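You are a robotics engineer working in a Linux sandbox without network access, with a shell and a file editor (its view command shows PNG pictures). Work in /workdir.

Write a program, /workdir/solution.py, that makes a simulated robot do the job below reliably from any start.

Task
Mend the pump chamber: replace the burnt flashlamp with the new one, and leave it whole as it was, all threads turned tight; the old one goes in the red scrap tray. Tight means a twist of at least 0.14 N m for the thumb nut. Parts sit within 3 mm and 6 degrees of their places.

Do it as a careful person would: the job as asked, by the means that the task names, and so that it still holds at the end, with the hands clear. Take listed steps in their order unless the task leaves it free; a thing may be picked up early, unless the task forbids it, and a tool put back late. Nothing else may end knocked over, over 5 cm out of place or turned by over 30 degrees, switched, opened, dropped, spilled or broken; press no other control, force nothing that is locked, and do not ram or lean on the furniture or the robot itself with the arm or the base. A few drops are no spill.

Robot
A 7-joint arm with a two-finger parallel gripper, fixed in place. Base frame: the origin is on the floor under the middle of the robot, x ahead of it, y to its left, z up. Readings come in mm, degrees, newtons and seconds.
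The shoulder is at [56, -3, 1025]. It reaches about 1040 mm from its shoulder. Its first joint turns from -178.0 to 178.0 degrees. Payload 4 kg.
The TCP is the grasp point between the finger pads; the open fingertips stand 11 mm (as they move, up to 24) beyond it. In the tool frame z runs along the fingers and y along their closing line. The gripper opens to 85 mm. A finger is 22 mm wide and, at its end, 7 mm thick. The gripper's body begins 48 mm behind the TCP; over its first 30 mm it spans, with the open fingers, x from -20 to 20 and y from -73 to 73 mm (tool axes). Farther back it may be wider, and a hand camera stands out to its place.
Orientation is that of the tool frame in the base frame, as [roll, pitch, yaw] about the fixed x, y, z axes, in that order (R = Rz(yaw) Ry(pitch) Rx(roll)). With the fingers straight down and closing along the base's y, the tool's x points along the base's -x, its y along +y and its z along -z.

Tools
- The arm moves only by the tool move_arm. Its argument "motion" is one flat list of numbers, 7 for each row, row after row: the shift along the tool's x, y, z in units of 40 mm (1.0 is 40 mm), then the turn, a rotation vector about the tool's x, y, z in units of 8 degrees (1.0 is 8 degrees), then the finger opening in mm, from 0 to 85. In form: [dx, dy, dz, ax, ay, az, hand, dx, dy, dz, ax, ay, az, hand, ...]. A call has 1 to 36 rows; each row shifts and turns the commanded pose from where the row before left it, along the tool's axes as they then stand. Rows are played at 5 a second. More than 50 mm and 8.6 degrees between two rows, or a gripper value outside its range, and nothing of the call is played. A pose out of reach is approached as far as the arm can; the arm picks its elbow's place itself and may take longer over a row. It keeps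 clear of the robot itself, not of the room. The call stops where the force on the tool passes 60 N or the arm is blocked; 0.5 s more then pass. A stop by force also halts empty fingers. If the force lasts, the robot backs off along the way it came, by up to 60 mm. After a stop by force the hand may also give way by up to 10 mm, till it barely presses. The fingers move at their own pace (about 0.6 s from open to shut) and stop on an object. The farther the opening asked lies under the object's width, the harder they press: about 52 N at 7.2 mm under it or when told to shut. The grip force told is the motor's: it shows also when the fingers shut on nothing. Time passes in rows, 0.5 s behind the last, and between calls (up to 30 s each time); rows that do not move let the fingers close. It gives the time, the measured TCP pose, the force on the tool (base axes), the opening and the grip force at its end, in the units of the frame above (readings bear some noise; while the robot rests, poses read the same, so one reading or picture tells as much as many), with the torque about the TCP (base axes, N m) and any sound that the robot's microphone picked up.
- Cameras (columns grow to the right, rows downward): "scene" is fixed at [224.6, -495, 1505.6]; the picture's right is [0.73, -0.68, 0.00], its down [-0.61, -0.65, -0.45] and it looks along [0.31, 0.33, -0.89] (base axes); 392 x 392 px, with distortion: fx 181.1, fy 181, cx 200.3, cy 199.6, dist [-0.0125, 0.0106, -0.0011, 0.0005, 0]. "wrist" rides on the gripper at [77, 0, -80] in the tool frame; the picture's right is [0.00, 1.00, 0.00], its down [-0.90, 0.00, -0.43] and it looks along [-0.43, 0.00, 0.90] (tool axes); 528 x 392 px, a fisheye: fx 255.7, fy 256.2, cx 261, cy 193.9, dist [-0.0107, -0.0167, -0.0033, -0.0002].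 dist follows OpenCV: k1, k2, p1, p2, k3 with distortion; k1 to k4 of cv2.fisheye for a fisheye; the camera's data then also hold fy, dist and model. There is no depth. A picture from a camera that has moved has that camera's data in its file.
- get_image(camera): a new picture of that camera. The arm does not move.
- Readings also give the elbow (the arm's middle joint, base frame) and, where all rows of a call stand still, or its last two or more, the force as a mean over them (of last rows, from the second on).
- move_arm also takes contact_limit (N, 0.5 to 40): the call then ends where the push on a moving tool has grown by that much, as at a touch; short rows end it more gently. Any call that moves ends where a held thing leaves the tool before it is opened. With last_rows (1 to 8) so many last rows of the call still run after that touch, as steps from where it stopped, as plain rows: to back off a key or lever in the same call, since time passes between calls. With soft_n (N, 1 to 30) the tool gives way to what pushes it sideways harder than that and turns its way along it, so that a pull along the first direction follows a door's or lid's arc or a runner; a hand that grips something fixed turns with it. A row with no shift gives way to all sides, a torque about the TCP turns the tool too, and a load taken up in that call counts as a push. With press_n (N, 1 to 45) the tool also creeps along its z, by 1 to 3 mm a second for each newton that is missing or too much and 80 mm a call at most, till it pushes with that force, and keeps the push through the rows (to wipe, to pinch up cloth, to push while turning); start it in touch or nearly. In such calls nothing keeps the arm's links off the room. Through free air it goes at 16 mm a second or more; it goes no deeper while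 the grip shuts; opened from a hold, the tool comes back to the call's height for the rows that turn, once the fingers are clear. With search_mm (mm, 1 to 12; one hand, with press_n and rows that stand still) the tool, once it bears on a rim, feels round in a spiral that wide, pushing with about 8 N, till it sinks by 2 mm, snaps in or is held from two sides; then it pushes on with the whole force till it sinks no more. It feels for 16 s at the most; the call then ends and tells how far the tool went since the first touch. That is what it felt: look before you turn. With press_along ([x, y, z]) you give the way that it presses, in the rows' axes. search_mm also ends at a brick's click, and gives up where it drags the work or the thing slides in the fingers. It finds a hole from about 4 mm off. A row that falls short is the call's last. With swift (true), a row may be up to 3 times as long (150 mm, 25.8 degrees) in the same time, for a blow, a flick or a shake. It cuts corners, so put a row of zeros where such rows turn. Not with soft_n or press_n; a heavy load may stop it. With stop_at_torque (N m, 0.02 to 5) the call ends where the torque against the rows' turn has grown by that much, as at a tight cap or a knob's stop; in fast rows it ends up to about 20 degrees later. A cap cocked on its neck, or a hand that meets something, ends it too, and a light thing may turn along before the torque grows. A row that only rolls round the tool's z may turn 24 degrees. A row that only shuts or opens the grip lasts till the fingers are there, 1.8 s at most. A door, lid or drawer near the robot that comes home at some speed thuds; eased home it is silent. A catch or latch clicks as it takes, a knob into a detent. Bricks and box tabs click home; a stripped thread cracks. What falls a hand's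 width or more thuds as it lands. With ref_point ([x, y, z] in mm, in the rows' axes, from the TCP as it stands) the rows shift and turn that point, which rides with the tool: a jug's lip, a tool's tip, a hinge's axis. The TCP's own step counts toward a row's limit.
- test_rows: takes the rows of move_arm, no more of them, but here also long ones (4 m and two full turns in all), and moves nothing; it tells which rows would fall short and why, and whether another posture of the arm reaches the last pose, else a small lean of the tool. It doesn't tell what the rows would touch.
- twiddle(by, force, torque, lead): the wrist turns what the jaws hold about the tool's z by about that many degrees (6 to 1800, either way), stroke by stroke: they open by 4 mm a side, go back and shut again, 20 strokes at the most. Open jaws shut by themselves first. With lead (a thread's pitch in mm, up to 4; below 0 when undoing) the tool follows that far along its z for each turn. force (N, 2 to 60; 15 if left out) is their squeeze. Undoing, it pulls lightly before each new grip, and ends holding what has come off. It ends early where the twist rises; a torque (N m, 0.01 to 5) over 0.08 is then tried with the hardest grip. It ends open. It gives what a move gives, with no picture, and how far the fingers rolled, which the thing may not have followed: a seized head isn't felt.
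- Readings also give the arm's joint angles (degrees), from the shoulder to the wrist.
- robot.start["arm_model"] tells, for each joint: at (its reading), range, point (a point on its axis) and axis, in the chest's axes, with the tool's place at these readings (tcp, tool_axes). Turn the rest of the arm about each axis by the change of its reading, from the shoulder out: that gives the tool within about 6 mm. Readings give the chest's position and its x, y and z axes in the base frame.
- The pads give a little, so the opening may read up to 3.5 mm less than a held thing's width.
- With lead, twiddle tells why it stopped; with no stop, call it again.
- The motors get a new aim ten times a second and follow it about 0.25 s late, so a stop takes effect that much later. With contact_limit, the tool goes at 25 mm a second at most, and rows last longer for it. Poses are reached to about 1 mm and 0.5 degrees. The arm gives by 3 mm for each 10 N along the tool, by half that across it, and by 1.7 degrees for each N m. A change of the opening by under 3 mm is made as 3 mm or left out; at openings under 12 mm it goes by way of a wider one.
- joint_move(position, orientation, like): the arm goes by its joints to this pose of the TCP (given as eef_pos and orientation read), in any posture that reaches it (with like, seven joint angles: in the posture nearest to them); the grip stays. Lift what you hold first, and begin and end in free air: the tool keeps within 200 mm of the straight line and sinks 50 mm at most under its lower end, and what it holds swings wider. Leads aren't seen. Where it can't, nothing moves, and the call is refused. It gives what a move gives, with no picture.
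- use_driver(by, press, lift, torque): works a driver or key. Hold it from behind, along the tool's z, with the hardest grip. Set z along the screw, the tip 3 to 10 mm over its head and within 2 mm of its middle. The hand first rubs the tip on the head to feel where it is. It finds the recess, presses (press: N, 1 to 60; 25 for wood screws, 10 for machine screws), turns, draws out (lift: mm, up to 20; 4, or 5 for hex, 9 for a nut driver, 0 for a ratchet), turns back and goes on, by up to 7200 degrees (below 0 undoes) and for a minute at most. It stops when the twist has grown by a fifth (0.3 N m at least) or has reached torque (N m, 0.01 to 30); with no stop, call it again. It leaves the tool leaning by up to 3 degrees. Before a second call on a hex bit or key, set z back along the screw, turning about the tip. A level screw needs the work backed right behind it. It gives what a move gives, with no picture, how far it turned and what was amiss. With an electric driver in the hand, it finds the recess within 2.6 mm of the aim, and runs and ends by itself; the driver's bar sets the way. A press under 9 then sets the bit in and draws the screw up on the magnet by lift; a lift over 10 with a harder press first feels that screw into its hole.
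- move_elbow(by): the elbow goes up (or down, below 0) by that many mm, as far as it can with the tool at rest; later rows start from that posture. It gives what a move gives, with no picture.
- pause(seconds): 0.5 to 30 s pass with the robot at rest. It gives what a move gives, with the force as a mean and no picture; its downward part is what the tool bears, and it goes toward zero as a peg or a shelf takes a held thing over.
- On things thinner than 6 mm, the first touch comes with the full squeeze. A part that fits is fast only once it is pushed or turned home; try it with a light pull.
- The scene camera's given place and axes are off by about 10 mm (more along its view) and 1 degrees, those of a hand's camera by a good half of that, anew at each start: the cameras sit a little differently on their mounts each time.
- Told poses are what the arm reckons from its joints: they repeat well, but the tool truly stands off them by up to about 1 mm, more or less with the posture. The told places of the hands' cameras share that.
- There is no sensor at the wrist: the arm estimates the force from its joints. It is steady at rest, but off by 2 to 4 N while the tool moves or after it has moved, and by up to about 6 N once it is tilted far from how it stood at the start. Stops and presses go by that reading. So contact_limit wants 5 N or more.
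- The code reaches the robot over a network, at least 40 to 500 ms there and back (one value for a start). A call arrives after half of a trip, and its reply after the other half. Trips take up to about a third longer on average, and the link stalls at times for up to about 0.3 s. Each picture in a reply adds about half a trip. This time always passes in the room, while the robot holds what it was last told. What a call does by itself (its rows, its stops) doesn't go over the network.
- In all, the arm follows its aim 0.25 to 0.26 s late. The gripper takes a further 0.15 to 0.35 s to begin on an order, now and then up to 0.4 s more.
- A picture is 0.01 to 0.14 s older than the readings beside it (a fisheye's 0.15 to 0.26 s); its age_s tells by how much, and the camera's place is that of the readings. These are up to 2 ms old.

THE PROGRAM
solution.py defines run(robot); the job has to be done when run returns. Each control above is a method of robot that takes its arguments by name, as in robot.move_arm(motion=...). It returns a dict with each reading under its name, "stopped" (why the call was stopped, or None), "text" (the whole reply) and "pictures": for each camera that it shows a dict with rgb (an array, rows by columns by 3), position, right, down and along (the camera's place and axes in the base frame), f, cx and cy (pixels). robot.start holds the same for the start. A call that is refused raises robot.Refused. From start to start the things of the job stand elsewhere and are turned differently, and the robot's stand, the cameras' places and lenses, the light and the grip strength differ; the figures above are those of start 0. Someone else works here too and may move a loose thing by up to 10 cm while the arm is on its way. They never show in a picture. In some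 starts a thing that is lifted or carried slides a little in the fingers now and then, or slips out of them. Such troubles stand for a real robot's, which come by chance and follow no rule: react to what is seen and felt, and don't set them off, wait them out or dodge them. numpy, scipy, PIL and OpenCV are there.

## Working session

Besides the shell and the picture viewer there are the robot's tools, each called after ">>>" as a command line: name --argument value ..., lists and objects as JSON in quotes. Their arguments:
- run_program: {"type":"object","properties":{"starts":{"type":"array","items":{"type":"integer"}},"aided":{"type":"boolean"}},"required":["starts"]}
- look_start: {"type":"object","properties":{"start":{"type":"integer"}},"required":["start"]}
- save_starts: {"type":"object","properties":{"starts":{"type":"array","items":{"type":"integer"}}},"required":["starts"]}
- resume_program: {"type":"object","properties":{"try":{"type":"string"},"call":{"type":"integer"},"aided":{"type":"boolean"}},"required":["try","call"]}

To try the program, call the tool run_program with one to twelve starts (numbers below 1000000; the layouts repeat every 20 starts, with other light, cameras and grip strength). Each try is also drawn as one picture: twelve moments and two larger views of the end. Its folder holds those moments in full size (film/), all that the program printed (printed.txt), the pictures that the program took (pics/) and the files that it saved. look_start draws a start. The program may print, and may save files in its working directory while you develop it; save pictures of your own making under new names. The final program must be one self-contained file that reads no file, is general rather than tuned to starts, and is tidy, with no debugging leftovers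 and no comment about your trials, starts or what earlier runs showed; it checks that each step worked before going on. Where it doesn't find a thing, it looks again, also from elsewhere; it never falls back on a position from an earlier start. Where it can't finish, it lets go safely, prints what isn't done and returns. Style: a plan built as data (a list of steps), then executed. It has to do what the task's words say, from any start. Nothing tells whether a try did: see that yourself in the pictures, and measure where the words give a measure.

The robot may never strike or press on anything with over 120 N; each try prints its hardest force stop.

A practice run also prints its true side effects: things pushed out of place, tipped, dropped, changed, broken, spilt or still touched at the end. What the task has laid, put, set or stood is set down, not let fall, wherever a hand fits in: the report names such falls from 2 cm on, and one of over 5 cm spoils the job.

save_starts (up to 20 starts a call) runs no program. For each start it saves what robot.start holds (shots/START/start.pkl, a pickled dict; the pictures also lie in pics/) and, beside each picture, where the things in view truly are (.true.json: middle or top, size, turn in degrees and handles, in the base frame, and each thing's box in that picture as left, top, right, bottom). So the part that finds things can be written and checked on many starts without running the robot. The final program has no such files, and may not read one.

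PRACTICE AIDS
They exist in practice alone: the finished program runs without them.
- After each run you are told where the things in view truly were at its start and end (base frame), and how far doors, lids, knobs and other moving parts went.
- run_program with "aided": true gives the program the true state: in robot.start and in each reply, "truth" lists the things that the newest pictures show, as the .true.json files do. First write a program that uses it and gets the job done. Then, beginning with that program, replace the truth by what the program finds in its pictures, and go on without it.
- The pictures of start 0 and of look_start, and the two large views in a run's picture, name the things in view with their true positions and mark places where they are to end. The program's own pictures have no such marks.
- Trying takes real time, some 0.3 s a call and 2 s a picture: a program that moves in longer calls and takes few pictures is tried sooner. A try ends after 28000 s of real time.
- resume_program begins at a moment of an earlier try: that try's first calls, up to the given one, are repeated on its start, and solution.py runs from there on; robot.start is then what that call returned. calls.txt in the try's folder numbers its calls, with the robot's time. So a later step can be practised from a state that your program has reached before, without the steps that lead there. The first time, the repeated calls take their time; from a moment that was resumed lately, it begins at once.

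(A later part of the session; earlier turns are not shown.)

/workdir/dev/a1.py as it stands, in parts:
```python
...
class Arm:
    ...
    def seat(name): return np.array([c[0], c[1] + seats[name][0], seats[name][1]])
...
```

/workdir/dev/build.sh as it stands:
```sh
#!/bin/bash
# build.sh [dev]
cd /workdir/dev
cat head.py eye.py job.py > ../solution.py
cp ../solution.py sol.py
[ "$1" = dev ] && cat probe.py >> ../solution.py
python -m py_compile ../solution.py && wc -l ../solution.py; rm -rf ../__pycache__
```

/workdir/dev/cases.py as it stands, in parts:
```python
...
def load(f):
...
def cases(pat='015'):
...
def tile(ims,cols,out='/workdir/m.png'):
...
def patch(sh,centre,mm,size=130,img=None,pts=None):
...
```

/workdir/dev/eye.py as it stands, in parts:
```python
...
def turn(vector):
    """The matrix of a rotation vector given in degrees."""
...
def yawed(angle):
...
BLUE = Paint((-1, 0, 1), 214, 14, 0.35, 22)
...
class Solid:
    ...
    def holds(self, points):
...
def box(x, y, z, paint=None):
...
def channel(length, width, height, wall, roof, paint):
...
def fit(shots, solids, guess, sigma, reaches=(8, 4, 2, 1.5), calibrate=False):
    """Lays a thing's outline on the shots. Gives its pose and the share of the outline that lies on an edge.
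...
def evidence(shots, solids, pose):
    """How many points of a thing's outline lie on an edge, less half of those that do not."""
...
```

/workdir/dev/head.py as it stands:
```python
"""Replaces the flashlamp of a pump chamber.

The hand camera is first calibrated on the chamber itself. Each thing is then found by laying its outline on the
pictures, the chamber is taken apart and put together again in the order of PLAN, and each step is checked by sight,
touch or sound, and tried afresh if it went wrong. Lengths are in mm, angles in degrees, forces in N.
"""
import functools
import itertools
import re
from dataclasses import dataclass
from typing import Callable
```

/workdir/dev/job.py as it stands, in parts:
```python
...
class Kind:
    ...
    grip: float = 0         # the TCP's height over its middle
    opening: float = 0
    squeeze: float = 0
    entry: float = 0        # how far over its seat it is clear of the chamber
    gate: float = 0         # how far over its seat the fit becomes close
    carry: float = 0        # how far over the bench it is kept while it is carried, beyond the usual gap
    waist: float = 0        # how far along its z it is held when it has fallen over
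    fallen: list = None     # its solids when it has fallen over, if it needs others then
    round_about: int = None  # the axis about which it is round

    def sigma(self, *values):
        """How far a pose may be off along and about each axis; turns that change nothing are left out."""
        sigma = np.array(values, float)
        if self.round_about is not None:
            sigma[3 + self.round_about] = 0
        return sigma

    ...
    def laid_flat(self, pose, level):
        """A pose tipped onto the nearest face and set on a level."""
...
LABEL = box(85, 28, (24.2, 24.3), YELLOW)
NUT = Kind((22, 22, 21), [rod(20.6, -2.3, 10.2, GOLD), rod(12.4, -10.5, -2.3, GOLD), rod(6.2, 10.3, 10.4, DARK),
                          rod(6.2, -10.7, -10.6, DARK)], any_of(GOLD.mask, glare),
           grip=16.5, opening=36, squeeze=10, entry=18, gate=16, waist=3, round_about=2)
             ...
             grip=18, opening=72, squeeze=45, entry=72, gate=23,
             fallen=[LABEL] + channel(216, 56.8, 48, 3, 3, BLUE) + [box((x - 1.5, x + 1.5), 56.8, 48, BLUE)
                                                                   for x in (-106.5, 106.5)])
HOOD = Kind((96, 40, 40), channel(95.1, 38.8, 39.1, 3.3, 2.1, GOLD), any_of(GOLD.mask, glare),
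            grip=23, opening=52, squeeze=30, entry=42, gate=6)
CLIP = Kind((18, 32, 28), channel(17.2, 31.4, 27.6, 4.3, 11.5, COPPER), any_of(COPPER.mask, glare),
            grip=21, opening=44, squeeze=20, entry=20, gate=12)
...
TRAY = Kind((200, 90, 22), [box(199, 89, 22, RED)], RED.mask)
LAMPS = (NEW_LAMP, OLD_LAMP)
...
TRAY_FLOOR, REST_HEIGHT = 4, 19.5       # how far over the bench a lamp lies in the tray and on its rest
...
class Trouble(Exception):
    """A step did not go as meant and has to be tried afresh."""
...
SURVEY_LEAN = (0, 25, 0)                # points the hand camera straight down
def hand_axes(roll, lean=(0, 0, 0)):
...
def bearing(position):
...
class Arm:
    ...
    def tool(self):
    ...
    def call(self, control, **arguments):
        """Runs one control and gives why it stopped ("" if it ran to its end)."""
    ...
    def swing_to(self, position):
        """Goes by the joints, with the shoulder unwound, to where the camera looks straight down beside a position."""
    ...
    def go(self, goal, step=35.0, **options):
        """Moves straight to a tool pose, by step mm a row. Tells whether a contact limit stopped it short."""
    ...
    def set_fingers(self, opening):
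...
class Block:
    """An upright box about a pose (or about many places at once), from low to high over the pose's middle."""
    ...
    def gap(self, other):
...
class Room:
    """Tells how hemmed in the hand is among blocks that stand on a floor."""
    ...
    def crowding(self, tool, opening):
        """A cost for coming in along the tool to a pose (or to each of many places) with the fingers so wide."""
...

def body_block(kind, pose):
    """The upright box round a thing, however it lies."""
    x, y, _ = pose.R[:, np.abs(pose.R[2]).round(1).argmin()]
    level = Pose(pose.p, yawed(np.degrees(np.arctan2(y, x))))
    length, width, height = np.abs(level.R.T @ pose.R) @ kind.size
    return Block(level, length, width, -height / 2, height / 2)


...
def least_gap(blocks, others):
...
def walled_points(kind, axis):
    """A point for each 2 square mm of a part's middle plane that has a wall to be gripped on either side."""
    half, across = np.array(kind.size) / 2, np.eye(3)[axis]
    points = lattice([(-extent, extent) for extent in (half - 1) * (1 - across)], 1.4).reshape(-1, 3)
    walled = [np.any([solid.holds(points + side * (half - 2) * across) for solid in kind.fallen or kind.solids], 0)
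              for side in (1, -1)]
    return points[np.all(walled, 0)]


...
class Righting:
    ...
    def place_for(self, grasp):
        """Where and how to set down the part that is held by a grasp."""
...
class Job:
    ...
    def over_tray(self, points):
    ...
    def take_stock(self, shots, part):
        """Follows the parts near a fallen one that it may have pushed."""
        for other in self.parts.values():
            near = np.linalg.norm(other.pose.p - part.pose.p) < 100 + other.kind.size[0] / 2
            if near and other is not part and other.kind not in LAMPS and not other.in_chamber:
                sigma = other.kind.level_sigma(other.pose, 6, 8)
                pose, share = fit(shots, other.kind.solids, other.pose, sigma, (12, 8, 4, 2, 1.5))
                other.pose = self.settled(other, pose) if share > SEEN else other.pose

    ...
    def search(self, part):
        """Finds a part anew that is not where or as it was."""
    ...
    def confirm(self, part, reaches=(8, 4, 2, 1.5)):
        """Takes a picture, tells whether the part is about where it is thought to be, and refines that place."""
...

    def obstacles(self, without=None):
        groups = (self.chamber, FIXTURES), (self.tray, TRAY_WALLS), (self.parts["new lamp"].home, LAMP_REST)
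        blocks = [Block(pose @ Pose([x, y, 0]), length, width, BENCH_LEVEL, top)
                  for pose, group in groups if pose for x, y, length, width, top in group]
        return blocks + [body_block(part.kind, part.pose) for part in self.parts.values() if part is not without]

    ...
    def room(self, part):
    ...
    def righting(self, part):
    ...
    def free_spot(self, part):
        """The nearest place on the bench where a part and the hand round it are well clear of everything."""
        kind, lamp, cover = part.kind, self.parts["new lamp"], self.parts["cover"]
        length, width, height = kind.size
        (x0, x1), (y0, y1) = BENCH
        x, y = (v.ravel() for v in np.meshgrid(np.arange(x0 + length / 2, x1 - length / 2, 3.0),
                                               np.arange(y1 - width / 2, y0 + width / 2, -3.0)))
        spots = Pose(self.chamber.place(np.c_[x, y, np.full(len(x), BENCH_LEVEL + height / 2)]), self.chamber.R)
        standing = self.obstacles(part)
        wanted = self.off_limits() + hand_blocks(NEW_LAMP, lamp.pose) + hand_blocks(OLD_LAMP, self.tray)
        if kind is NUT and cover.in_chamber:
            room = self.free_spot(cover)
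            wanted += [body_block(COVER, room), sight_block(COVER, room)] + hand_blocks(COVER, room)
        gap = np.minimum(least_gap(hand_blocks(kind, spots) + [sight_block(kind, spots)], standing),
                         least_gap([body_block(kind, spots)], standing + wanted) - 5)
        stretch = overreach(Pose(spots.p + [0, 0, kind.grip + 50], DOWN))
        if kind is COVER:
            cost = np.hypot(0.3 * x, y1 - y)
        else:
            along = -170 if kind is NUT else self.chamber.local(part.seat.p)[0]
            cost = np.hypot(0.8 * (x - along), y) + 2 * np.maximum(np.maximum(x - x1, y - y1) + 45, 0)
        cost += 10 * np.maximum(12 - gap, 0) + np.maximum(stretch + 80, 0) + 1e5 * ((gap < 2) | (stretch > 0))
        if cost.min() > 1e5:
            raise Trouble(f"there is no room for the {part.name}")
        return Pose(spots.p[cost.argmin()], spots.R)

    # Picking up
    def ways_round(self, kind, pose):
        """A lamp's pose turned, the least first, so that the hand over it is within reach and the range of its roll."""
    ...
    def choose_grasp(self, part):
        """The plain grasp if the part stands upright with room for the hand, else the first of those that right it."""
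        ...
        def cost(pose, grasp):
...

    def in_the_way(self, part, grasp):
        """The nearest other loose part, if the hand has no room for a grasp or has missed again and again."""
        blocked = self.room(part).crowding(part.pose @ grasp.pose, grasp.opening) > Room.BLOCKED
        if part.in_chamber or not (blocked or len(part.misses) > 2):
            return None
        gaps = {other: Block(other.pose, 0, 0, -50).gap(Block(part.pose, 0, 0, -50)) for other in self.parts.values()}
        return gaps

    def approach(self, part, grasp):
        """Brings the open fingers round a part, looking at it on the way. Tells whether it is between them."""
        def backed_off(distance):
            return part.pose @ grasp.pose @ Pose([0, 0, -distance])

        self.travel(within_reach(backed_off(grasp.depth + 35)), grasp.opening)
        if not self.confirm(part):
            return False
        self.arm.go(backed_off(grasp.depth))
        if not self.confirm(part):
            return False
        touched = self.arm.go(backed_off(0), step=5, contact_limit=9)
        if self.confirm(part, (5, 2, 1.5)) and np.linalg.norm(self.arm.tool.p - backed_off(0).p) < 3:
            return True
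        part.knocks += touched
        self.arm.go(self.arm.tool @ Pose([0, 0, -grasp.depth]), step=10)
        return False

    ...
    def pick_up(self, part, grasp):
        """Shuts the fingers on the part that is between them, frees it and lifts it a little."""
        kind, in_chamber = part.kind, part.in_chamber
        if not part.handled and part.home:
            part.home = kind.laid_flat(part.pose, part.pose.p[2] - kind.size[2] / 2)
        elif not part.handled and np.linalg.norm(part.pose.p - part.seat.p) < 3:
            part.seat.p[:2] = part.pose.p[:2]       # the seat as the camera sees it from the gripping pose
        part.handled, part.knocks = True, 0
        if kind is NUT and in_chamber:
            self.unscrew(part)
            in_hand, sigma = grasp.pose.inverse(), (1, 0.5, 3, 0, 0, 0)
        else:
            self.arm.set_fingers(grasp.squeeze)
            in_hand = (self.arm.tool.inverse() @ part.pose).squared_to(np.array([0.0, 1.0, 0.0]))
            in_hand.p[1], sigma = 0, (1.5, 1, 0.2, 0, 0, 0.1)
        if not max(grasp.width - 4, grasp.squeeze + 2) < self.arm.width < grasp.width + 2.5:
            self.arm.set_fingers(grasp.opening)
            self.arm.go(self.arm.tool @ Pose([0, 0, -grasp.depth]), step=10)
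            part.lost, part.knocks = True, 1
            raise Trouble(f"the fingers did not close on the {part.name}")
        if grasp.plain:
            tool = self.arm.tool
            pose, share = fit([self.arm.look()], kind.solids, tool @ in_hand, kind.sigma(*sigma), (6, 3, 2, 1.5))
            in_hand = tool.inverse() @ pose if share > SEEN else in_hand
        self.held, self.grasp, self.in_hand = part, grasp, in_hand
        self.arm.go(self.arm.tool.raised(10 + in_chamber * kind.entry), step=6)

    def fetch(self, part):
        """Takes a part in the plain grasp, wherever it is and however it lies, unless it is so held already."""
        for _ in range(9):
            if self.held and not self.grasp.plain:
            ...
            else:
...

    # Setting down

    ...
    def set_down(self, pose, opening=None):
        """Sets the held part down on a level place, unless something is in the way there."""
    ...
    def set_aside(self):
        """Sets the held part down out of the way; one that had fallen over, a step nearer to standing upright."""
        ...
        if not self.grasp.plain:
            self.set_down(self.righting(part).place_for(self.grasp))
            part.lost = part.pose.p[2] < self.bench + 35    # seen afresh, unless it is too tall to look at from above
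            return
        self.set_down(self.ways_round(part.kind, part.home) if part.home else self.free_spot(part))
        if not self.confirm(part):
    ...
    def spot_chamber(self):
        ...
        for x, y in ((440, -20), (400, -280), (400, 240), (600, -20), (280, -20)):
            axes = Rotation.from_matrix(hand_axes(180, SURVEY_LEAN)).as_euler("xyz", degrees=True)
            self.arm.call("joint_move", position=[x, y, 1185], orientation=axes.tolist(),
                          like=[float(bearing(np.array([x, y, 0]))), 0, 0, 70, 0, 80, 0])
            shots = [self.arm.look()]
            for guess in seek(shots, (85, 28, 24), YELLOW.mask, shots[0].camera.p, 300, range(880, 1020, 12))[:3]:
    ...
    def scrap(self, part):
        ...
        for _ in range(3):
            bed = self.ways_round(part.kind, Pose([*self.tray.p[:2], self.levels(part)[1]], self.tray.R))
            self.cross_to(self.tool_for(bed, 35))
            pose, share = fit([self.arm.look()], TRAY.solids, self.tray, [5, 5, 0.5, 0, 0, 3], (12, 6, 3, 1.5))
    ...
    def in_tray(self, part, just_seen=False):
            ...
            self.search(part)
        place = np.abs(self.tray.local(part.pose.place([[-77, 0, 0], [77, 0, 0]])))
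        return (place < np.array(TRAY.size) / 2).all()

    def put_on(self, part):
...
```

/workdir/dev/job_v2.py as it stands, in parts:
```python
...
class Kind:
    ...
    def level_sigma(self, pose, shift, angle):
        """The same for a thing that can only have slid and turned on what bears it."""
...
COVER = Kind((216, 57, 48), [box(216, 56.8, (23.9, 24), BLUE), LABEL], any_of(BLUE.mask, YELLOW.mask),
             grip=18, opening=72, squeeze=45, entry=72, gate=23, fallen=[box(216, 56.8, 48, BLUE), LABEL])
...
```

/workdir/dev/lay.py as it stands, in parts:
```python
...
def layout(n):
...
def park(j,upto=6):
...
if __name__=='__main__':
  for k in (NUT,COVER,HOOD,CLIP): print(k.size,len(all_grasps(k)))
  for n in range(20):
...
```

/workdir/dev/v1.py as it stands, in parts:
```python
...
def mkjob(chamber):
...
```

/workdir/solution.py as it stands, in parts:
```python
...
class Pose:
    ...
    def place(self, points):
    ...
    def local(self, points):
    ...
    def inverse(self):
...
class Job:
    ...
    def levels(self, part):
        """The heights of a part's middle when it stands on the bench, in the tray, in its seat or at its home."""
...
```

```bash
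cd /workdir && python - <<'EOF'
import re
p='dev/job.py'; s=open(p).read()
def rep(a,b,n=1):
    global s
    assert s.count(a)==n,(a,s.count(a))
    s=s.replace(a,b)
i=s.index('    def in_the_way(self'); j=s.index('    def approach(self')
s=s[:i]+'''    def in_the_way(self, part, grasp):
        """The loose part next to this one, if the hand has no room for a grasp or has missed again and again."""
        blocked = self.room(part).crowding(part.pose @ grasp.pose, grasp.opening) > Room.BLOCKED
        if part.in_chamber or not (blocked or len(part.misses) > 2):
            return None
        gaps = {other: body_block(other.kind, other.pose).gap(body_block(part.kind, part.pose))
                for other in self.loose_parts(part)}
        return min((other for other in gaps if gaps[other] < 30), key=gaps.get, default=None)

'''+s[j:]
rep('''        touched = self.arm.go(backed_off(0), step=5, contact_limit=9)
        if self.confirm(part, (5, 2, 1.5)) and np.linalg.norm(self.arm.tool.p - backed_off(0).p) < 3:
            return True
        part.knocks += touched
''','''        aim = backed_off(0)
        touched = self.arm.go(aim, step=5, contact_limit=9)
        if self.confirm(part, (5, 2, 1.5)) and np.linalg.norm(self.arm.tool.p - backed_off(0).p) < 3:
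            return True
        part.misses += (aim,) * touched
''')
rep('''        part.handled, part.knocks = True, 0
''','''        part.handled = True
''')
rep('''            self.arm.set_fingers(grasp.opening)
            self.arm.go(self.arm.tool @ Pose([0, 0, -grasp.depth]), step=10)
            part.lost, part.knocks = True, 1
''','''            part.lost, part.misses = True, (*part.misses, self.arm.tool)
            self.arm.set_fingers(grasp.opening)
            self.arm.go(self.arm.tool @ Pose([0, 0, -grasp.depth]), step=10)
''')
rep('''        self.held, self.grasp, self.in_hand = part, grasp, in_hand
''','''        self.held, self.grasp, self.in_hand, part.misses = part, grasp, in_hand, ()
''')
i=s.index('    def fetch(self'); j=s.index('    # Setting down')
s=s[:i]+'''    def reach_for(self, part):
        """One try at taking a part; or its neighbour, if that has to make room first."""
        for other in self.parts.values():
            if other.lost:
                self.search(other)
        grasp = self.choose_grasp(part)
        neighbour = self.in_the_way(part, grasp)
        if neighbour:
            self.bad_spots.append(body_block(part.kind, part.pose, margin=35))
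            part.misses, part, grasp = (), neighbour, self.choose_grasp(neighbour)
        if self.approach(part, grasp):
            self.pick_up(part, grasp)
        else:
            part.lost = True

    def fetch(self, part):
        """Takes a part in the plain grasp, wherever it is and however it lies, unless it is so held already."""
        for _ in range(10):
            if self.held is part and self.grasp.plain:
                return
            if self.held:
                self.set_aside()
            self.reach_for(part)
        raise Trouble(f"the fingers do not get round the {part.name}")

'''+s[j:]
rep('''def body_block(kind, pose):''','''def body_block(kind, pose, margin=0):''')
rep('''    return Block(level, length, width, -height / 2, height / 2)''','''    return Block(level, length + 2 * margin, width + 2 * margin, -height / 2, height / 2)''')
rep('''        for other in self.parts.values():
            near = np.linalg.norm(other.pose.p - part.pose.p) < 100 + other.kind.size[0] / 2
            if near and other is not part and other.kind not in LAMPS and not other.in_chamber:
''','''        for other in self.loose_parts(part):
            if np.linalg.norm(other.pose.p - part.pose.p) < 100 + other.kind.size[0] / 2:
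''')
rep('''    def obstacles(self, without=None):''','''    def loose_parts(self, without):
        """The parts of the chamber that have been set aside."""
        return [part for part in self.parts.values() if not (part is without or part.kind in LAMPS or part.in_chamber)]

    def obstacles(self, without=None):''')
rep('''self.set_down(self.righting(part).place_for(self.grasp))''','''self.set_down(self.righting(part).place_for(replace(self.grasp, pose=self.in_hand.inverse())))''')
rep('''self.set_down(self.ways_round(part.kind, part.home) if part.home''','''self.set_down(self.ways_round(part.kind, part.home)[0] if part.home''')
rep('''            bed = self.ways_round(part.kind, Pose([*self.tray.p[:2], self.levels(part)[1]], self.tray.R))
''','''            bed = self.ways_round(part.kind, part.kind.laid_flat(self.tray, self.bench + TRAY_FLOOR))[0]
''')
rep('''        place = np.abs(self.tray.local(part.pose.place([[-77, 0, 0], [77, 0, 0]])))
        return (place < np.array(TRAY.size) / 2).all()
''','''        ends = part.pose.place([[-77, 0, 0], [77, 0, 0]])
        return self.over_tray(ends) and ends[:, 2].max() < self.bench + TRAY.size[2]
''')
rep('''            axes = Rotation.from_matrix(hand_axes(180, SURVEY_LEAN)).as_euler("xyz", degrees=True)
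            self.arm.call("joint_move", position=[x, y, 1185], orientation=axes.tolist(),
                          like=[float(bearing(np.array([x, y, 0]))), 0, 0, 70, 0, 80, 0])
''','''            self.arm.swing_to([x, y, 1185])
''')
open(p,'w').write(s)
p='dev/head.py'; s=open(p).read()
rep('from dataclasses import dataclass','from dataclasses import dataclass, replace')
open(p,'w').write(s)
EOF
sed -i 's/all_grasps/square_grasps/' dev/lay.py
dev/build.sh && awk 'length>120{print FILENAME": "FNR}' solution.py; cd dev && time python lay.py
```

```text
1591 ../solution.py
(22, 22, 21) 144
(216, 57, 48) 144
(96, 40, 40) 164
(18, 32, 28) 118
0 [560. -10.] rightclip:plain [-71  86] leftclip:plain [91 86] hood:plain [ 1 82] cover:plain [  1 158] leftnut:plain [-159  121] rightnut:plain [-147   70]
1 [610. -60.] rightclip:plain [-71  86] leftclip:plain [91 86] hood:plain [ 1 82] cover:plain [  1 158] leftnut:plain [-171   97] rightnut:plain [-168   43]
2 [ 610. -110.] rightclip:plain [-245   80] leftclip:plain [-137   83] hood:plain [-395  139] cover:plain [-221  158] leftnut:plain [-207   61] rightnut:plain [-168   43]
3 [ 510. -110.] rightclip:plain [-131   92] leftclip:plain [91 86] hood:plain [ 1 82] cover:plain [  1 158] leftnut:plain [-210   61] rightnut:plain [-171   34]
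4 [610. -10.] rightclip:plain [-131   92] leftclip:plain [91 86] hood:plain [ 1 82] cover:plain [  1 158] leftnut:plain [-207   58] rightnut:plain [-168   40]
5 [660. -60.] rightclip:plain [-71  86] leftclip:plain [91 86] hood:plain [ 1 82] cover:plain [  1 158] leftnut:plain [-144   73] rightnut:plain [-168   19]
6 [660. -60.] rightclip:plain [-71  86] leftclip:plain [91 86] hood:plain [ 1 82] cover:plain [  1 158] leftnut:plain [-201   85] rightnut:plain [-162   70]
7 [610. -60.] rightclip:plain [-140   83] leftclip:plain [91 86] hood:plain [ 1 82] cover:plain [  1 158] leftnut:plain [-210   46] rightnut:plain [-171   25]
8 [510. -10.] rightclip:plain [-71  86] leftclip:plain [91 86] hood:plain [ 1 82] cover:plain [  1 158] leftnut:plain [-162  136] rightnut:plain [-165   58]
9 [ 660. -110.] rightclip:plain [-71  86] leftclip:plain [91 86] hood:plain [ 1 82] cover:plain [  1 158] leftnut:plain [-189   52] rightnut:plain [-150   70]
10 [560. -10.] rightclip:plain [-173   59] leftclip:plain [-140   62] hood:plain [-167  166] cover:plain [-362  158] leftnut:plain [-210    4] rightnut:plain [-171    4]
11 [660. -10.] rightclip:plain [-71  86] leftclip:plain [91 86] hood:plain [ 1 82] cover:plain [  1 158] leftnut:plain [-162  109] rightnut:plain [-168   55]
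12 [660.  90.] rightclip:plain [-71  86] leftclip:plain [91 86] hood:plain [ 1 82] cover:plain [  1 158] leftnut:plain [-186   70] rightnut:plain [-150   70]
13 [ 560. -110.] rightclip:plain [-131   92] leftclip:plain [91 86] hood:plain [ 1 82] cover:plain [  1 158] leftnut:plain [-207   58] rightnut:plain [-168   43]
14 [510.  40.] rightclip:plain [-71  86] leftclip:plain [91 86] hood:plain [ 1 82] cover:plain [  1 158] leftnut:plain [-171   79] rightnut:plain [-168   25]
15 [460.  90.] rightclip:plain [-131   92] leftclip:plain [91 86] hood:plain [ 1 82] cover:plain [  1 158] leftnut:plain [-210   55] rightnut:plain [-171   49]
16 [510.  40.] rightclip:plain [-131   92] leftclip:plain [91 86] hood:plain [ 1 82] cover:plain [  1 158] leftnut:plain [-207   49] rightnut:plain [-171   46]
17 [660. -10.] rightclip:plain [-71  86] leftclip:plain [91 86] hood:plain [ 1 82] cover:plain [  1 158] leftnut:plain [-183   76] rightnut:plain [-150   70]
18 [610. -60.] rightclip:plain [-131   92] leftclip:plain [91 86] hood:plain [ 1 82] cover:plain [  1 158] leftnut:plain [-210   55] rightnut:plain [-171   52]
19 [560.  40.] rightclip:plain [-71  86] leftclip:plain [91 86] hood:plain [ 1 82] cover:plain [  1 158] leftnut:plain [-162  130] rightnut:plain [-162   76]
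real	0m11.893s
user	0m11.788s
sys	0m0.148s
```

```bash
cd /workdir/dev && cat > v3.py <<'EOF'
from lay import *
def play(j,p,verbose=False):
    """simulate the fetch decisions without a robot"""
    steps=[]
    try:
        for it in range(8):
            t0=time.time()
            g=j.choose_grasp(p); nb=j.in_the_way(p,g)
            cr=j.room(p).crowding(p.pose@g.pose,g.opening)
            if nb:
                j.bad_spots.append(body_block(p.kind,p.pose,margin=35))
                g2=j.choose_grasp(nb); c2=j.room(nb).crowding(nb.pose@g2.pose,g2.opening)
                nb.pose=j.free_spot(nb) if g2.plain else j.righting(nb).place_for(g2)
                steps.append('move %s(%s %.1f; was %.1f)'%(nb.name,'P' if g2.plain else 'O',c2,cr)); continue
            if g.plain: steps.append('plain %.1f'%cr); break
            R=j.righting(p); q=R.place_for(g); c2=R.room.crowding(q@g.pose,g.opening)
            tool=p.pose@g.pose
            steps.append('[c%.1f r%.1f o%d lean%.0f ->%.1f]'%(cr,g.risk,g.opening,np.degrees(np.arccos(-tool.R[2,2])),c2)+(' %.0fs'%(time.time()-t0) if verbose else '')); p.pose=q
        else: steps.append('LOOP')
    except Trouble as t: steps.append('X '+str(t))
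    return ' '.join(steps)
if __name__=='__main__':
    j=layout(17); park(j,4); j.parts['hood'].pose=Pose([570,-8,j.bench+20],j.chamber.R); park_=None
    p=j.parts['left clip']
    for rot in ([90,0,0],[-90,0,0],[0,90,0]):
        j=layout(17); park(j,4); j.parts['hood'].pose=Pose([570,-8,j.bench+20],j.chamber.R); p=j.parts['left clip']
        p.pose=CLIP.laid_flat(Pose([604,-12,0],yawed(-162)@turn(rot)),j.bench); print(77,play(j,p,True),flush=True)
    j=layout(19); park(j,4); j.parts['hood'].pose=Pose([480,35,j.bench+20],j.chamber.R); p=j.parts['left clip']
    p.pose=CLIP.laid_flat(Pose([505,104,0],yawed(-115)),j.bench); print(79,np.round(j.chamber.local(p.pose.p)),play(j,p,True))
EOF
time python v3.py
```

```text
77 [c2.3 r1.4 o49 lean15 ->0.0] 13s [c0.0 r0.2 o34 lean60 ->0.0] 14s plain 0.0
77 [c0.8 r2.0 o43 lean0 ->0.0] 12s [c0.0 r0.2 o34 lean60 ->0.0] 13s plain 0.0
77 move hood(P 2.5; was 29.3) [c0.6 r0.3 o48 lean15 ->0.0] 7s [c0.0 r0.2 o48 lean30 ->0.2] 9s plain 0.0
79 [ 64.  55. -36.] [c2.5 r1.2 o25 lean15 ->0.0] 9s plain 0.0
real	1m23.705s
user	1m23.565s
sys	0m0.272s
```

```bash
cd /workdir/dev && time python v1.py 2>&1 | tail -60
```

```text
100 right nut err [0.3 0.1 1.5] tilt 180 true 180 z 910 5.1s
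100 left nut err [34.3 19.1  1.3] tilt 180 true 180 z 910 4.6s
100 cover err [ 0.1 -0.3  0.4] tilt 0 true 0 z 925 6.1s
100 hood err [-0.5  0.3  0.9] tilt 90 true 90 z 920 5.8s
100 left clip err [0.1 0.1 0.5] tilt 0 true 0 z 915 5.9s
100 right clip err [-0.4 -0.6  0.5] tilt 90 true 90 z 910 4.6s
101 right nut err [-0.2  0.1 -0.1] tilt 90 true 90 z 912 4.0s
101 left nut err [-0.1 -0.2  0.3] tilt 90 true 90 z 911 4.2s
101 cover err [-0.1 -0.   0.4] tilt 0 true 0 z 925 5.7s
101 hood err [-0.1  0.4  0.8] tilt 90 true 90 z 921 3.8s
101 left clip err [-0.6  0.5  0.4] tilt 90 true 90 z 917 4.1s
101 right clip err [0.  0.4 0.3] tilt 90 true 90 z 917 3.8s
103 right nut err [0.  0.4 0.4] tilt 90 true 94 z 912 3.6s
104 right nut err [-0.6 -0.9  2.2] tilt 90 true 90 z 911 4.1s
104 left nut err [ 0.4 -0.3  1.3] tilt 90 true 90 z 912 4.0s
104 cover err [ 0.5 -0.4  1.4] tilt 0 true 0 z 925 6.0s
104 hood err [-0.2 -0.1  2.4] tilt 90 true 90 z 920 4.1s
105 right nut err [0.7 0.7 1.5] tilt 90 true 90 z 912 3.7s
105 left nut err [0.4 0.4 2.3] tilt 67 true 63 z 911 5.1s
105 cover err [0.6 0.7 1.1] tilt 0 true 0 z 925 5.8s
105 left clip err [-0.1  1.1  1.5] tilt 90 true 90 z 910 3.8s
106 right nut err [-0.6 -0.3  0.4] tilt 64 true 62 z 911 3.9s
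106 left nut err [-0.7 -0.4  0.6] tilt 180 true 176 z 911 4.3s
106 cover err [ 0.2 -0.3  0.1] tilt 0 true 0 z 925 6.3s
106 hood NONE 68 [ 616. -119.  944.] 4.5s
107 right nut NONE 90 [ 980. -279.  911.] 1.8s
107 left nut err [ 0.3 -1.3  1.4] tilt 180 true 180 z 910 4.4s
107 cover err [ 0.5 -0.1  0.2] tilt 0 true 0 z 925 6.6s
107 hood err [1.  0.3 0.6] tilt 90 true 90 z 921 5.5s
108 right nut err [-0.4  0.1  1. ] tilt 180 true 180 z 910 7.5s
108 left nut err [0.2 0.6 0.9] tilt 180 true 180 z 910 4.3s
108 cover err [ 0.2  0.4 -0.1] tilt 0 true 180 z 925 6.3s
108 hood err [ 0.1 -0.6  0.4] tilt 90 true 90 z 920 5.1s
108 left clip err [ 0.7  0.5 -0. ] tilt 90 true 90 z 917 5.7s
108 right clip err [-0.2  0.2 -0. ] tilt 90 true 90 z 910 5.7s
109 right nut err [-0.1  0.5  0.3] tilt 90 true 90 z 911 5.8s
109 left nut err [-0.8  0.8  1.2] tilt 180 true 180 z 910 6.1s
109 cover err [ 0.   0.1 -0. ] tilt 0 true 0 z 925 7.0s
109 hood err [-1.   0.3  0.7] tilt 55 true 125 z 935 5.3s
109 left clip err [0.  0.8 0.3] tilt 90 true 90 z 910 5.8s
111 right nut err [ 0.2 -0.6  0.8] tilt 90 true 90 z 912 5.6s
111 left nut err [-22.9  15.8   0.8] tilt 90 true 90 z 912 6.7s
111 cover err [ 0.  -0.8  1.2] tilt 23 true 24 z 934 10.0s
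111 hood err [ 0.6 -0.4  0.8] tilt 90 true 90 z 921 6.0s
111 left clip err [-0.2 -1.   1.6] tilt 180 true 180 z 914 6.9s
113 right nut err [ 0.3 -0.4  2.3] tilt 180 true 180 z 910 7.8s
113 left nut err [0.3 0.1 1.6] tilt 90 true 90 z 911 8.2s
113 cover err [0.8 0.4 1.1] tilt 0 true 0 z 925 10.7s
113 hood err [0.8 0.2 2.3] tilt 90 true 90 z 920 6.0s
113 left clip err [0.3 0.3 1.5] tilt 90 true 90 z 910 6.0s
113 right clip err [ 0.5 -0.4  1.4] tilt 90 true 90 z 917 6.0s
real	4m43.180s
user	4m39.872s
sys	0m3.905s
```

```bash
cd /workdir/dev && cat > v4.py <<'EOF'
from v1 import *
ims=[]
for s,name,t,fr,wide,close in cases():
    if (s,name) in (('108','cover'),('109','hood'),('106','hood')):
        shots=[load(f) for f in close]; print(s,name,t)
        for sh in shots: ims.append(patch(sh,t['centre'],140 if name=='cover' else 75,size=280))
        if name=='cover':
            j=mkjob(shots[0].chamber)
            for flip in (0,180):
                g=Pose(t['centre'],yawed(t['yaw'])@turn([flip,0,0]))
                for solids,lab in ((COVER.fallen,'fallen'),(COVER.solids,'sheet')):
                    pose,share=fit(shots,solids,g,COVER.level_sigma(g,4,8),(6,3,1.5)); print(flip,lab,'%.2f'%share,evidence(shots,solids,pose),np.round(pose.p-g.p,1))
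tile(ims,4)
EOF
python v4.py; grep -n "fallen=" -A2 job_v2.py
```

```text
106 hood {'name': 'reflector hood', 'centre': [616.0, -119.0, 944.0], 'size': [96.0, 40.0, 40.0], 'yaw': -82.0, 'tilt': 68, 'foot_top_z': [916.0, 972.0]}
108 cover {'name': 'chamber cover', 'centre': [367.0, -30.0, 925.0], 'size': [216.0, 57.0, 48.0], 'yaw': -88.0, 'tilt': 180, 'foot_top_z': [901.0, 949.0]}
0 fallen 0.66 1110.5 [ 0.2  0.4 -0.1]
0 sheet 0.38 245.5 [ 0.2  0.4 -0.1]
180 fallen 0.76 987.5 [0.3 0.3 0. ]
180 sheet 0.12 -234.0 [ 0.4 -3.   0.5]
109 hood {'name': 'reflector hood', 'centre': [599.0, -104.0, 935.0], 'size': [96.0, 40.0, 40.0], 'yaw': -73.0, 'tilt': 125, 'foot_top_z': [901.0, 969.0]}
73:             grip=18, opening=72, squeeze=45, entry=72, gate=23, fallen=[box(216, 56.8, 48, BLUE), LABEL])
74-HOOD = Kind((96, 40, 40), channel(95.1, 38.8, 39.1, 3.3, 2.1, GOLD), any_of(GOLD.mask, glare),
75-            grip=23, opening=52, squeeze=30, entry=42, gate=6)
```

View /workdir/m.png

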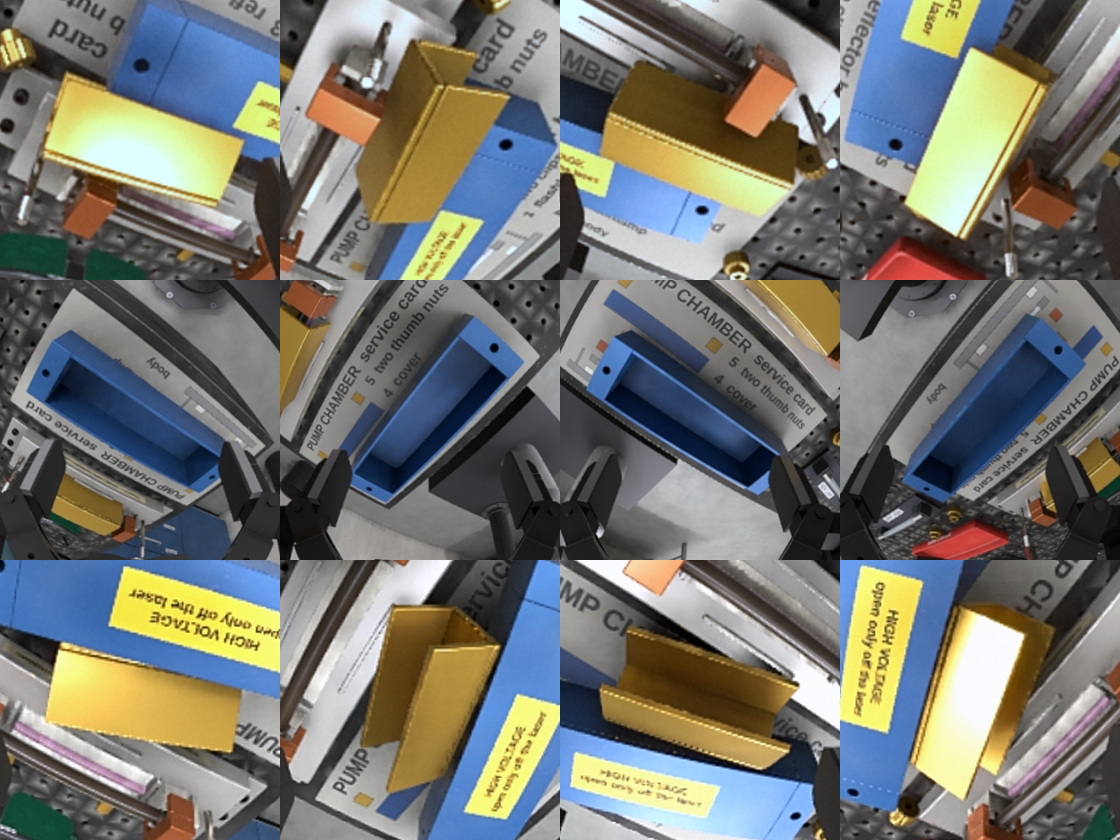

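```bash
cd /workdir && python - <<'EOF'
p='dev/job.py'; s=open(p).read()
def rep(a,b,n=1):
    global s
    assert s.count(a)==n,(a,s.count(a))
    s=s.replace(a,b)
rep('''             fallen=[LABEL] + channel(216, 56.8, 48, 3, 3, BLUE) + [box((x - 1.5, x + 1.5), 56.8, 48, BLUE)
                                                                   for x in (-106.5, 106.5)])
''','''             fallen=[box(216, 56.8, 48, BLUE), LABEL], hollow=box(180, 50, (-25, 21)))
''')
rep('''    round_about: int = None''','''    hollow: Solid = None    # a space within them that gives the fingers no hold
    round_about: int = None''')
rep('''    walled = [np.any([solid.holds(points + side * (half - 2) * across) for solid in kind.fallen or kind.solids], 0)
              for side in (1, -1)]
    return points[np.all(walled, 0)]
''','''    walls = np.array([points + side * (half - 2) * across for side in (1, -1)])
    walled = np.any([solid.holds(walls) for solid in kind.fallen or kind.solids], 0)
    if kind.hollow:
        walled &= ~kind.hollow.holds(walls)
    return points[walled.all(0)]
''')
open(p,'w').write(s)
EOF
dev/build.sh; cd dev; cat > v5.py <<'EOF'
from v3 import *
rng=np.random.default_rng(int(sys.argv[1]))
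for it in range(int(sys.argv[2])):
    n=rng.integers(20); name,upto=[("left nut",2),("cover",3),("hood",4),("left clip",5),("right clip",6),("right clip",6)][it%6]
    j=layout(n); park(j,upto); p=j.parts[name]; kind=p.kind
    rot=[[0,0,0],[90,0,0],[0,90,0],[180,0,0]][rng.integers(4 if kind is not COVER else 2)*(1 if kind is not COVER else 3)] if kind is not COVER else [[90,0,0],[180,0,0]][rng.integers(2)]
    for _ in range(2000):
        t=rng.random(); c=p.seat.p*(1-t)+p.pose.p*t+rng.normal(0,30,3)
        pose=kind.laid_flat(Pose(c,yawed(rng.uniform(0,360) if kind is not COVER else j.chamber.yaw+rng.uniform(-20,20))@turn(rot)),j.bench)
        if least_gap([body_block(kind,pose)],j.obstacles(p))>0.5 and j.chamber.local(pose.p)[1]<185: break
    p.pose=pose
    print(n,name,rot,np.round(j.chamber.local(pose.p)[:2]),'gap %.0f'%least_gap([body_block(kind,pose)],j.obstacles(p)),play(j,p),flush=True)
EOF
(python v5.py 1 24 > /tmp/a1.txt 2>&1 &  python v5.py 2 24 > /tmp/a2.txt 2>&1; wait); cat /tmp/a1.txt /tmp/a2.txt
```

```text
1593 ../solution.py
Still running in the background as job /tmp/bash_jobs.1000/95909c8a05bd (pid 6563).
```

```bash
cat /tmp/a1.txt /tmp/a2.txt
```

```text
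9 left nut [0, 90, 0] [-214.   40.] gap 15 [c0.6 r0.7 o38 lean60 ->0.4] plain 0.0
5 cover [180, 0, 0] [-7. 87.] gap 8 [c0.0 r0.2 o73 lean0 ->0.0] [c0.0 r0.1 o64 lean0 ->0.0] [c0.0 r0.1 o73 lean75 ->0.0] plain 0.0
9 hood [90, 0, 0] [24. 86.] gap 12 [c0.8 r0.4 o56 lean15 ->0.1] [c0.0 r0.1 o56 lean60 ->0.2] plain 0.2
17 left clip [180, 0, 0] [ 72. 104.] gap 8 X there is no room for the cover
10 right clip [0, 90, 0] [-169.   58.] gap 6 [c1.7 r0.7 o49 lean30 ->0.0] [c0.1 r1.7 o51 lean60 ->4.5] plain 0.0
/workdir/dev/v3.py:18: RuntimeWarning: invalid value encountered in arccos
  steps.append('[c%.1f r%.1f o%d lean%.0f ->%.1f]'%(cr,g.risk,g.opening,np.degrees(np.arccos(-tool.R[2,2])),c2)+(' %.0fs'%(time.time()-t0) if verbose else '')); p.pose=q
6 right clip [0, 0, 0] [-70. 107.] gap 8 move hood(P 0.9; was 53.3) [c0.9 r0.5 o48 leannan ->0.0] plain 0.0
11 left nut [0, 0, 0] [-73.  49.] gap 1 [c0.9 r1.3 o41 lean15 ->0.0] plain 1.1
12 cover [180, 0, 0] [-63. 128.] gap 5 [c0.0 r0.1 o73 lean15 ->0.0] [c0.0 r0.1 o73 lean0 ->0.0] [c0.0 r0.1 o73 lean75 ->0.0] plain 0.0
12 hood [0, 90, 0] [-3. 80.] gap 18 [c0.0 r0.1 o56 lean60 ->0.0] plain 0.0
14 left clip [0, 90, 0] [90. 52.] gap 1 move hood(P 0.9; was 35.9) [c37.8 r3.2 o53 lean0 ->0.0] [c0.1 r0.2 o48 lean30 ->0.0] plain 0.0
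17 right clip [90, 0, 0] [-62.  60.] gap 4 [c1.6 r0.6 o44 lean15 ->0.0] [c0.0 r0.2 o34 lean60 ->0.0] plain 0.0
3 right clip [0, 0, 0] [-110.   52.] gap 4 plain 1.8
16 left nut [0, 90, 0] [-82.  78.] gap 30 [c0.9 r1.0 o40 lean60 ->0.0] plain 0.0
3 cover [90, 0, 0] [ 15. 132.] gap 50 [c0.0 r0.7 o64 lean15 ->0.0] [c0.0 r0.1 o73 lean75 ->0.0] plain 0.0
15 hood [0, 0, 0] [-49.  82.] gap 1 plain 0.9
1 left clip [0, 0, 0] [105. 109.] gap 2 [c0.9 r0.3 o34 lean0 ->0.0] plain 0.0
19 right clip [0, 0, 0] [-106.  112.] gap 7 plain 1.6
8 right clip [0, 0, 0] [-83.  60.] gap 8 [c0.3 r0.3 o34 lean0 ->0.0] plain 0.0
11 left nut [180, 0, 0] [-196.   85.] gap 9 [c2.8 r2.2 o46 lean30 ->0.9] [c0.1 r0.9 o38 lean60 ->0.1] [c0.0 r0.4 o38 lean30 ->0.0] plain 0.0
9 cover [90, 0, 0] [28. 87.] gap 14 [c0.0 r0.7 o64 lean15 ->0.0] [c0.0 r0.1 o73 lean75 ->0.0] plain 0.0
14 hood [90, 0, 0] [42. 77.] gap 20 [c0.3 r0.9 o51 lean30 ->0.0] [c0.0 r0.1 o56 lean30 ->0.0] plain 0.0
12 left clip [0, 90, 0] [92. 75.] gap 21 [c0.9 r1.2 o52 lean0 ->0.0] [c0.0 r0.2 o48 lean30 ->0.0] plain 0.0
14 right clip [180, 0, 0] [-97.  65.] gap 18 [c0.5 r1.0 o34 lean60 ->0.0] [c0.0 r0.2 o34 lean30 ->0.0] plain 0.0
7 right clip [180, 0, 0] [-97.  68.] gap 18 [c0.9 r1.5 o29 lean30 ->0.0] [c0.0 r0.2 o34 lean30 ->0.0] plain 0.0
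16 left nut [90, 0, 0] [-193.   66.] gap 3 [c1.6 r1.5 o44 lean30 ->0.0] [c0.1 r0.4 o38 lean30 ->0.1] plain 0.0
11 cover [180, 0, 0] [-29. 128.] gap 13 [c0.0 r0.1 o73 lean15 ->0.0] [c0.0 r0.1 o64 lean0 ->0.0] [c0.0 r0.1 o73 lean75 ->0.0] plain 0.0
11 hood [0, 90, 0] [ 9. 63.] gap 2 [c0.1 r0.1 o56 lean60 ->0.0] plain 0.0
9 left clip [180, 0, 0] [ 76. -69.] gap 2 [c0.9 r2.5 o45 lean15 ->0.0] [c0.0 r0.3 o34 lean60 ->0.0] [c0.0 r0.2 o34 lean15 ->0.0] [c0.0 r0.2 o34 lean60 ->0.0] plain 0.0
16 right clip [0, 0, 0] [-85.  71.] gap 19 plain 2.5
5 right clip [0, 0, 0] [-110.   84.] gap 6 plain 1.3
12 left nut [0, 90, 0] [-88.  74.] gap 25 [c0.0 r1.2 o38 lean15 ->0.0] [c0.0 r0.5 o38 lean30 ->0.0] [c0.1 r0.4 o38 lean30 ->0.1] plain 0.0
11 cover [90, 0, 0] [-23. 171.] gap 30 [c0.0 r0.7 o64 lean15 ->0.0] [c0.0 r0.1 o73 lean75 ->0.0] plain 0.0
10 hood [180, 0, 0] [-170.  169.] gap 2 [c0.0 r0.1 o56 lean30 ->0.0] [c0.0 r0.1 o56 lean75 ->0.0] plain 0.0
17 left clip [0, 90, 0] [100.  73.] gap 24 [c0.2 r0.3 o48 lean15 ->0.0] [c0.0 r0.2 o48 lean30 ->0.0] plain 0.0
11 right clip [180, 0, 0] [-107.   60.] gap 12 [c0.3 r0.4 o48 lean0 ->0.0] [c0.0 r0.4 o34 lean60 ->0.1] [c0.0 r0.2 o34 lean60 ->0.0] plain 0.0
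16 right clip [180, 0, 0] [-136.   86.] gap 28 [c0.4 r0.9 o34 lean60 ->0.0] [c0.0 r0.2 o34 lean30 ->0.0] plain 0.0
19 left nut [90, 0, 0] [-78. 154.] gap 77 [c0.5 r0.7 o38 lean30 ->0.0] [c0.1 r0.4 o38 lean30 ->0.1] plain 0.0
14 cover [180, 0, 0] [  3. 112.] gap 17 [c0.0 r0.1 o73 lean15 ->0.0] [c0.0 r0.1 o73 lean75 ->0.0] plain 0.0
2 hood [0, 0, 0] [-405.  116.] gap 26 plain 0.0
2 left clip [0, 0, 0] [-140.  105.] gap 11 plain 2.5
4 right clip [0, 90, 0] [-110.  112.] gap 1 [c1.0 r2.0 o49 lean15 ->0.2] [c0.0 r0.2 o48 lean30 ->0.0] plain 0.1
10 right clip [0, 0, 0] [-122.  -63.] gap 13 [c1.0 r1.1 o25 lean15 ->0.0] plain 0.0
13 left nut [180, 0, 0] [-67.  71.] gap 22 [c1.3 r1.0 o33 lean60 ->2.4] [c0.0 r0.6 o38 lean60 ->0.0] plain 0.0
14 cover [90, 0, 0] [-16.  68.] gap 4 [c0.9 r0.7 o64 lean15 ->0.0] [c0.0 r0.1 o73 lean75 ->0.0] plain 0.0
16 hood [180, 0, 0] [-14.  73.] gap 6 [c0.0 r0.3 o56 lean15 ->0.0] [c0.0 r0.1 o56 lean60 ->0.0] plain 0.0
4 left clip [0, 0, 0] [78. 70.] gap 13 [c0.5 r0.2 o34 lean15 ->0.0] plain 0.0
12 right clip [90, 0, 0] [-98.  57.] gap 7 [c0.3 r0.5 o34 lean30 ->0.0] plain 0.0
10 right clip [90, 0, 0] [-180.   53.] gap 20 [c0.0 r0.5 o44 lean0 ->0.0] [c0.5 r0.2 o34 lean60 ->0.0] plain 0.0
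```

```bash
cd /workdir && python - <<'EOF'
p='dev/job.py'; s=open(p).read()
def rep(a,b,n=1):
    global s
    assert s.count(a)==n,(a,s.count(a))
    s=s.replace(a,b)
rep('''        """The loose part next to this one, if the hand has no room for a grasp or has missed again and again."""
        blocked = self.room(part).crowding(part.pose @ grasp.pose, grasp.opening) > Room.BLOCKED
        if part.in_chamber or not (blocked or len(part.misses) > 2):
            return None
        gaps = {other: body_block(other.kind, other.pose).gap(body_block(part.kind, part.pose))
                for other in self.loose_parts(part)}
        return min((other for other in gaps if gaps[other] < 30), key=gaps.get, default=None)
''','''        """The neighbour to move away if the hand has no room for a grasp, or has missed again and again."""
        blocked = self.room(part).crowding(part.pose @ grasp.pose, grasp.opening) > Room.BLOCKED
        if part.in_chamber or not (blocked or len(part.misses) > 2):
            return None
        self.bad_spots.append(body_block(part.kind, part.pose, margin=35))
        gaps = {other: body_block(other.kind, other.pose).gap(body_block(part.kind, part.pose))
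                for other in self.loose_parts(part)}
        return min((other for other in gaps if gaps[other] < 30 and self.free_spot(other)), key=gaps.get, default=None)
''')
rep('''            self.bad_spots.append(body_block(part.kind, part.pose, margin=35))
            part.misses''','''            part.misses''')
rep('''        """The nearest place on the bench where a part and the hand round it are well clear of everything."""''',
'''        """The nearest place on the bench where a part and the hand round it are well clear of everything, if any."""''')
rep('''        if kind is NUT and cover.in_chamber:
            room = self.free_spot(cover)
''','''        room = self.free_spot(cover) if kind is NUT and cover.in_chamber else None
        if room:
''')
rep('''        if cost.min() > 1e5:
            raise Trouble(f"there is no room for the {part.name}")
        return Pose(spots.p[cost.argmin()], spots.R)
''','''        return Pose(spots.p[cost.argmin()], spots.R) if cost.min() < 1e5 else None
''')
rep('''        self.set_down(self.ways_round(part.kind, part.home)[0] if part.home else self.free_spot(part))
''','''        place = self.ways_round(part.kind, part.home)[0] if part.home else self.free_spot(part)
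        if not place:
            raise Trouble(f"there is no room for the {part.name}")
        self.set_down(place)
''')
open(p,'w').write(s)
p='dev/v3.py'; s=open(p).read()
rep('''                j.bad_spots.append(body_block(p.kind,p.pose,margin=35))
''','')
rep('np.arccos(-tool.R[2,2])','np.arccos(min(1,-tool.R[2,2]))')
open(p,'w').write(s)
EOF
dev/build.sh dev; awk 'length>120{print FILENAME": "FNR}' dev/sol.py
```

```text
1651 ../solution.py
```

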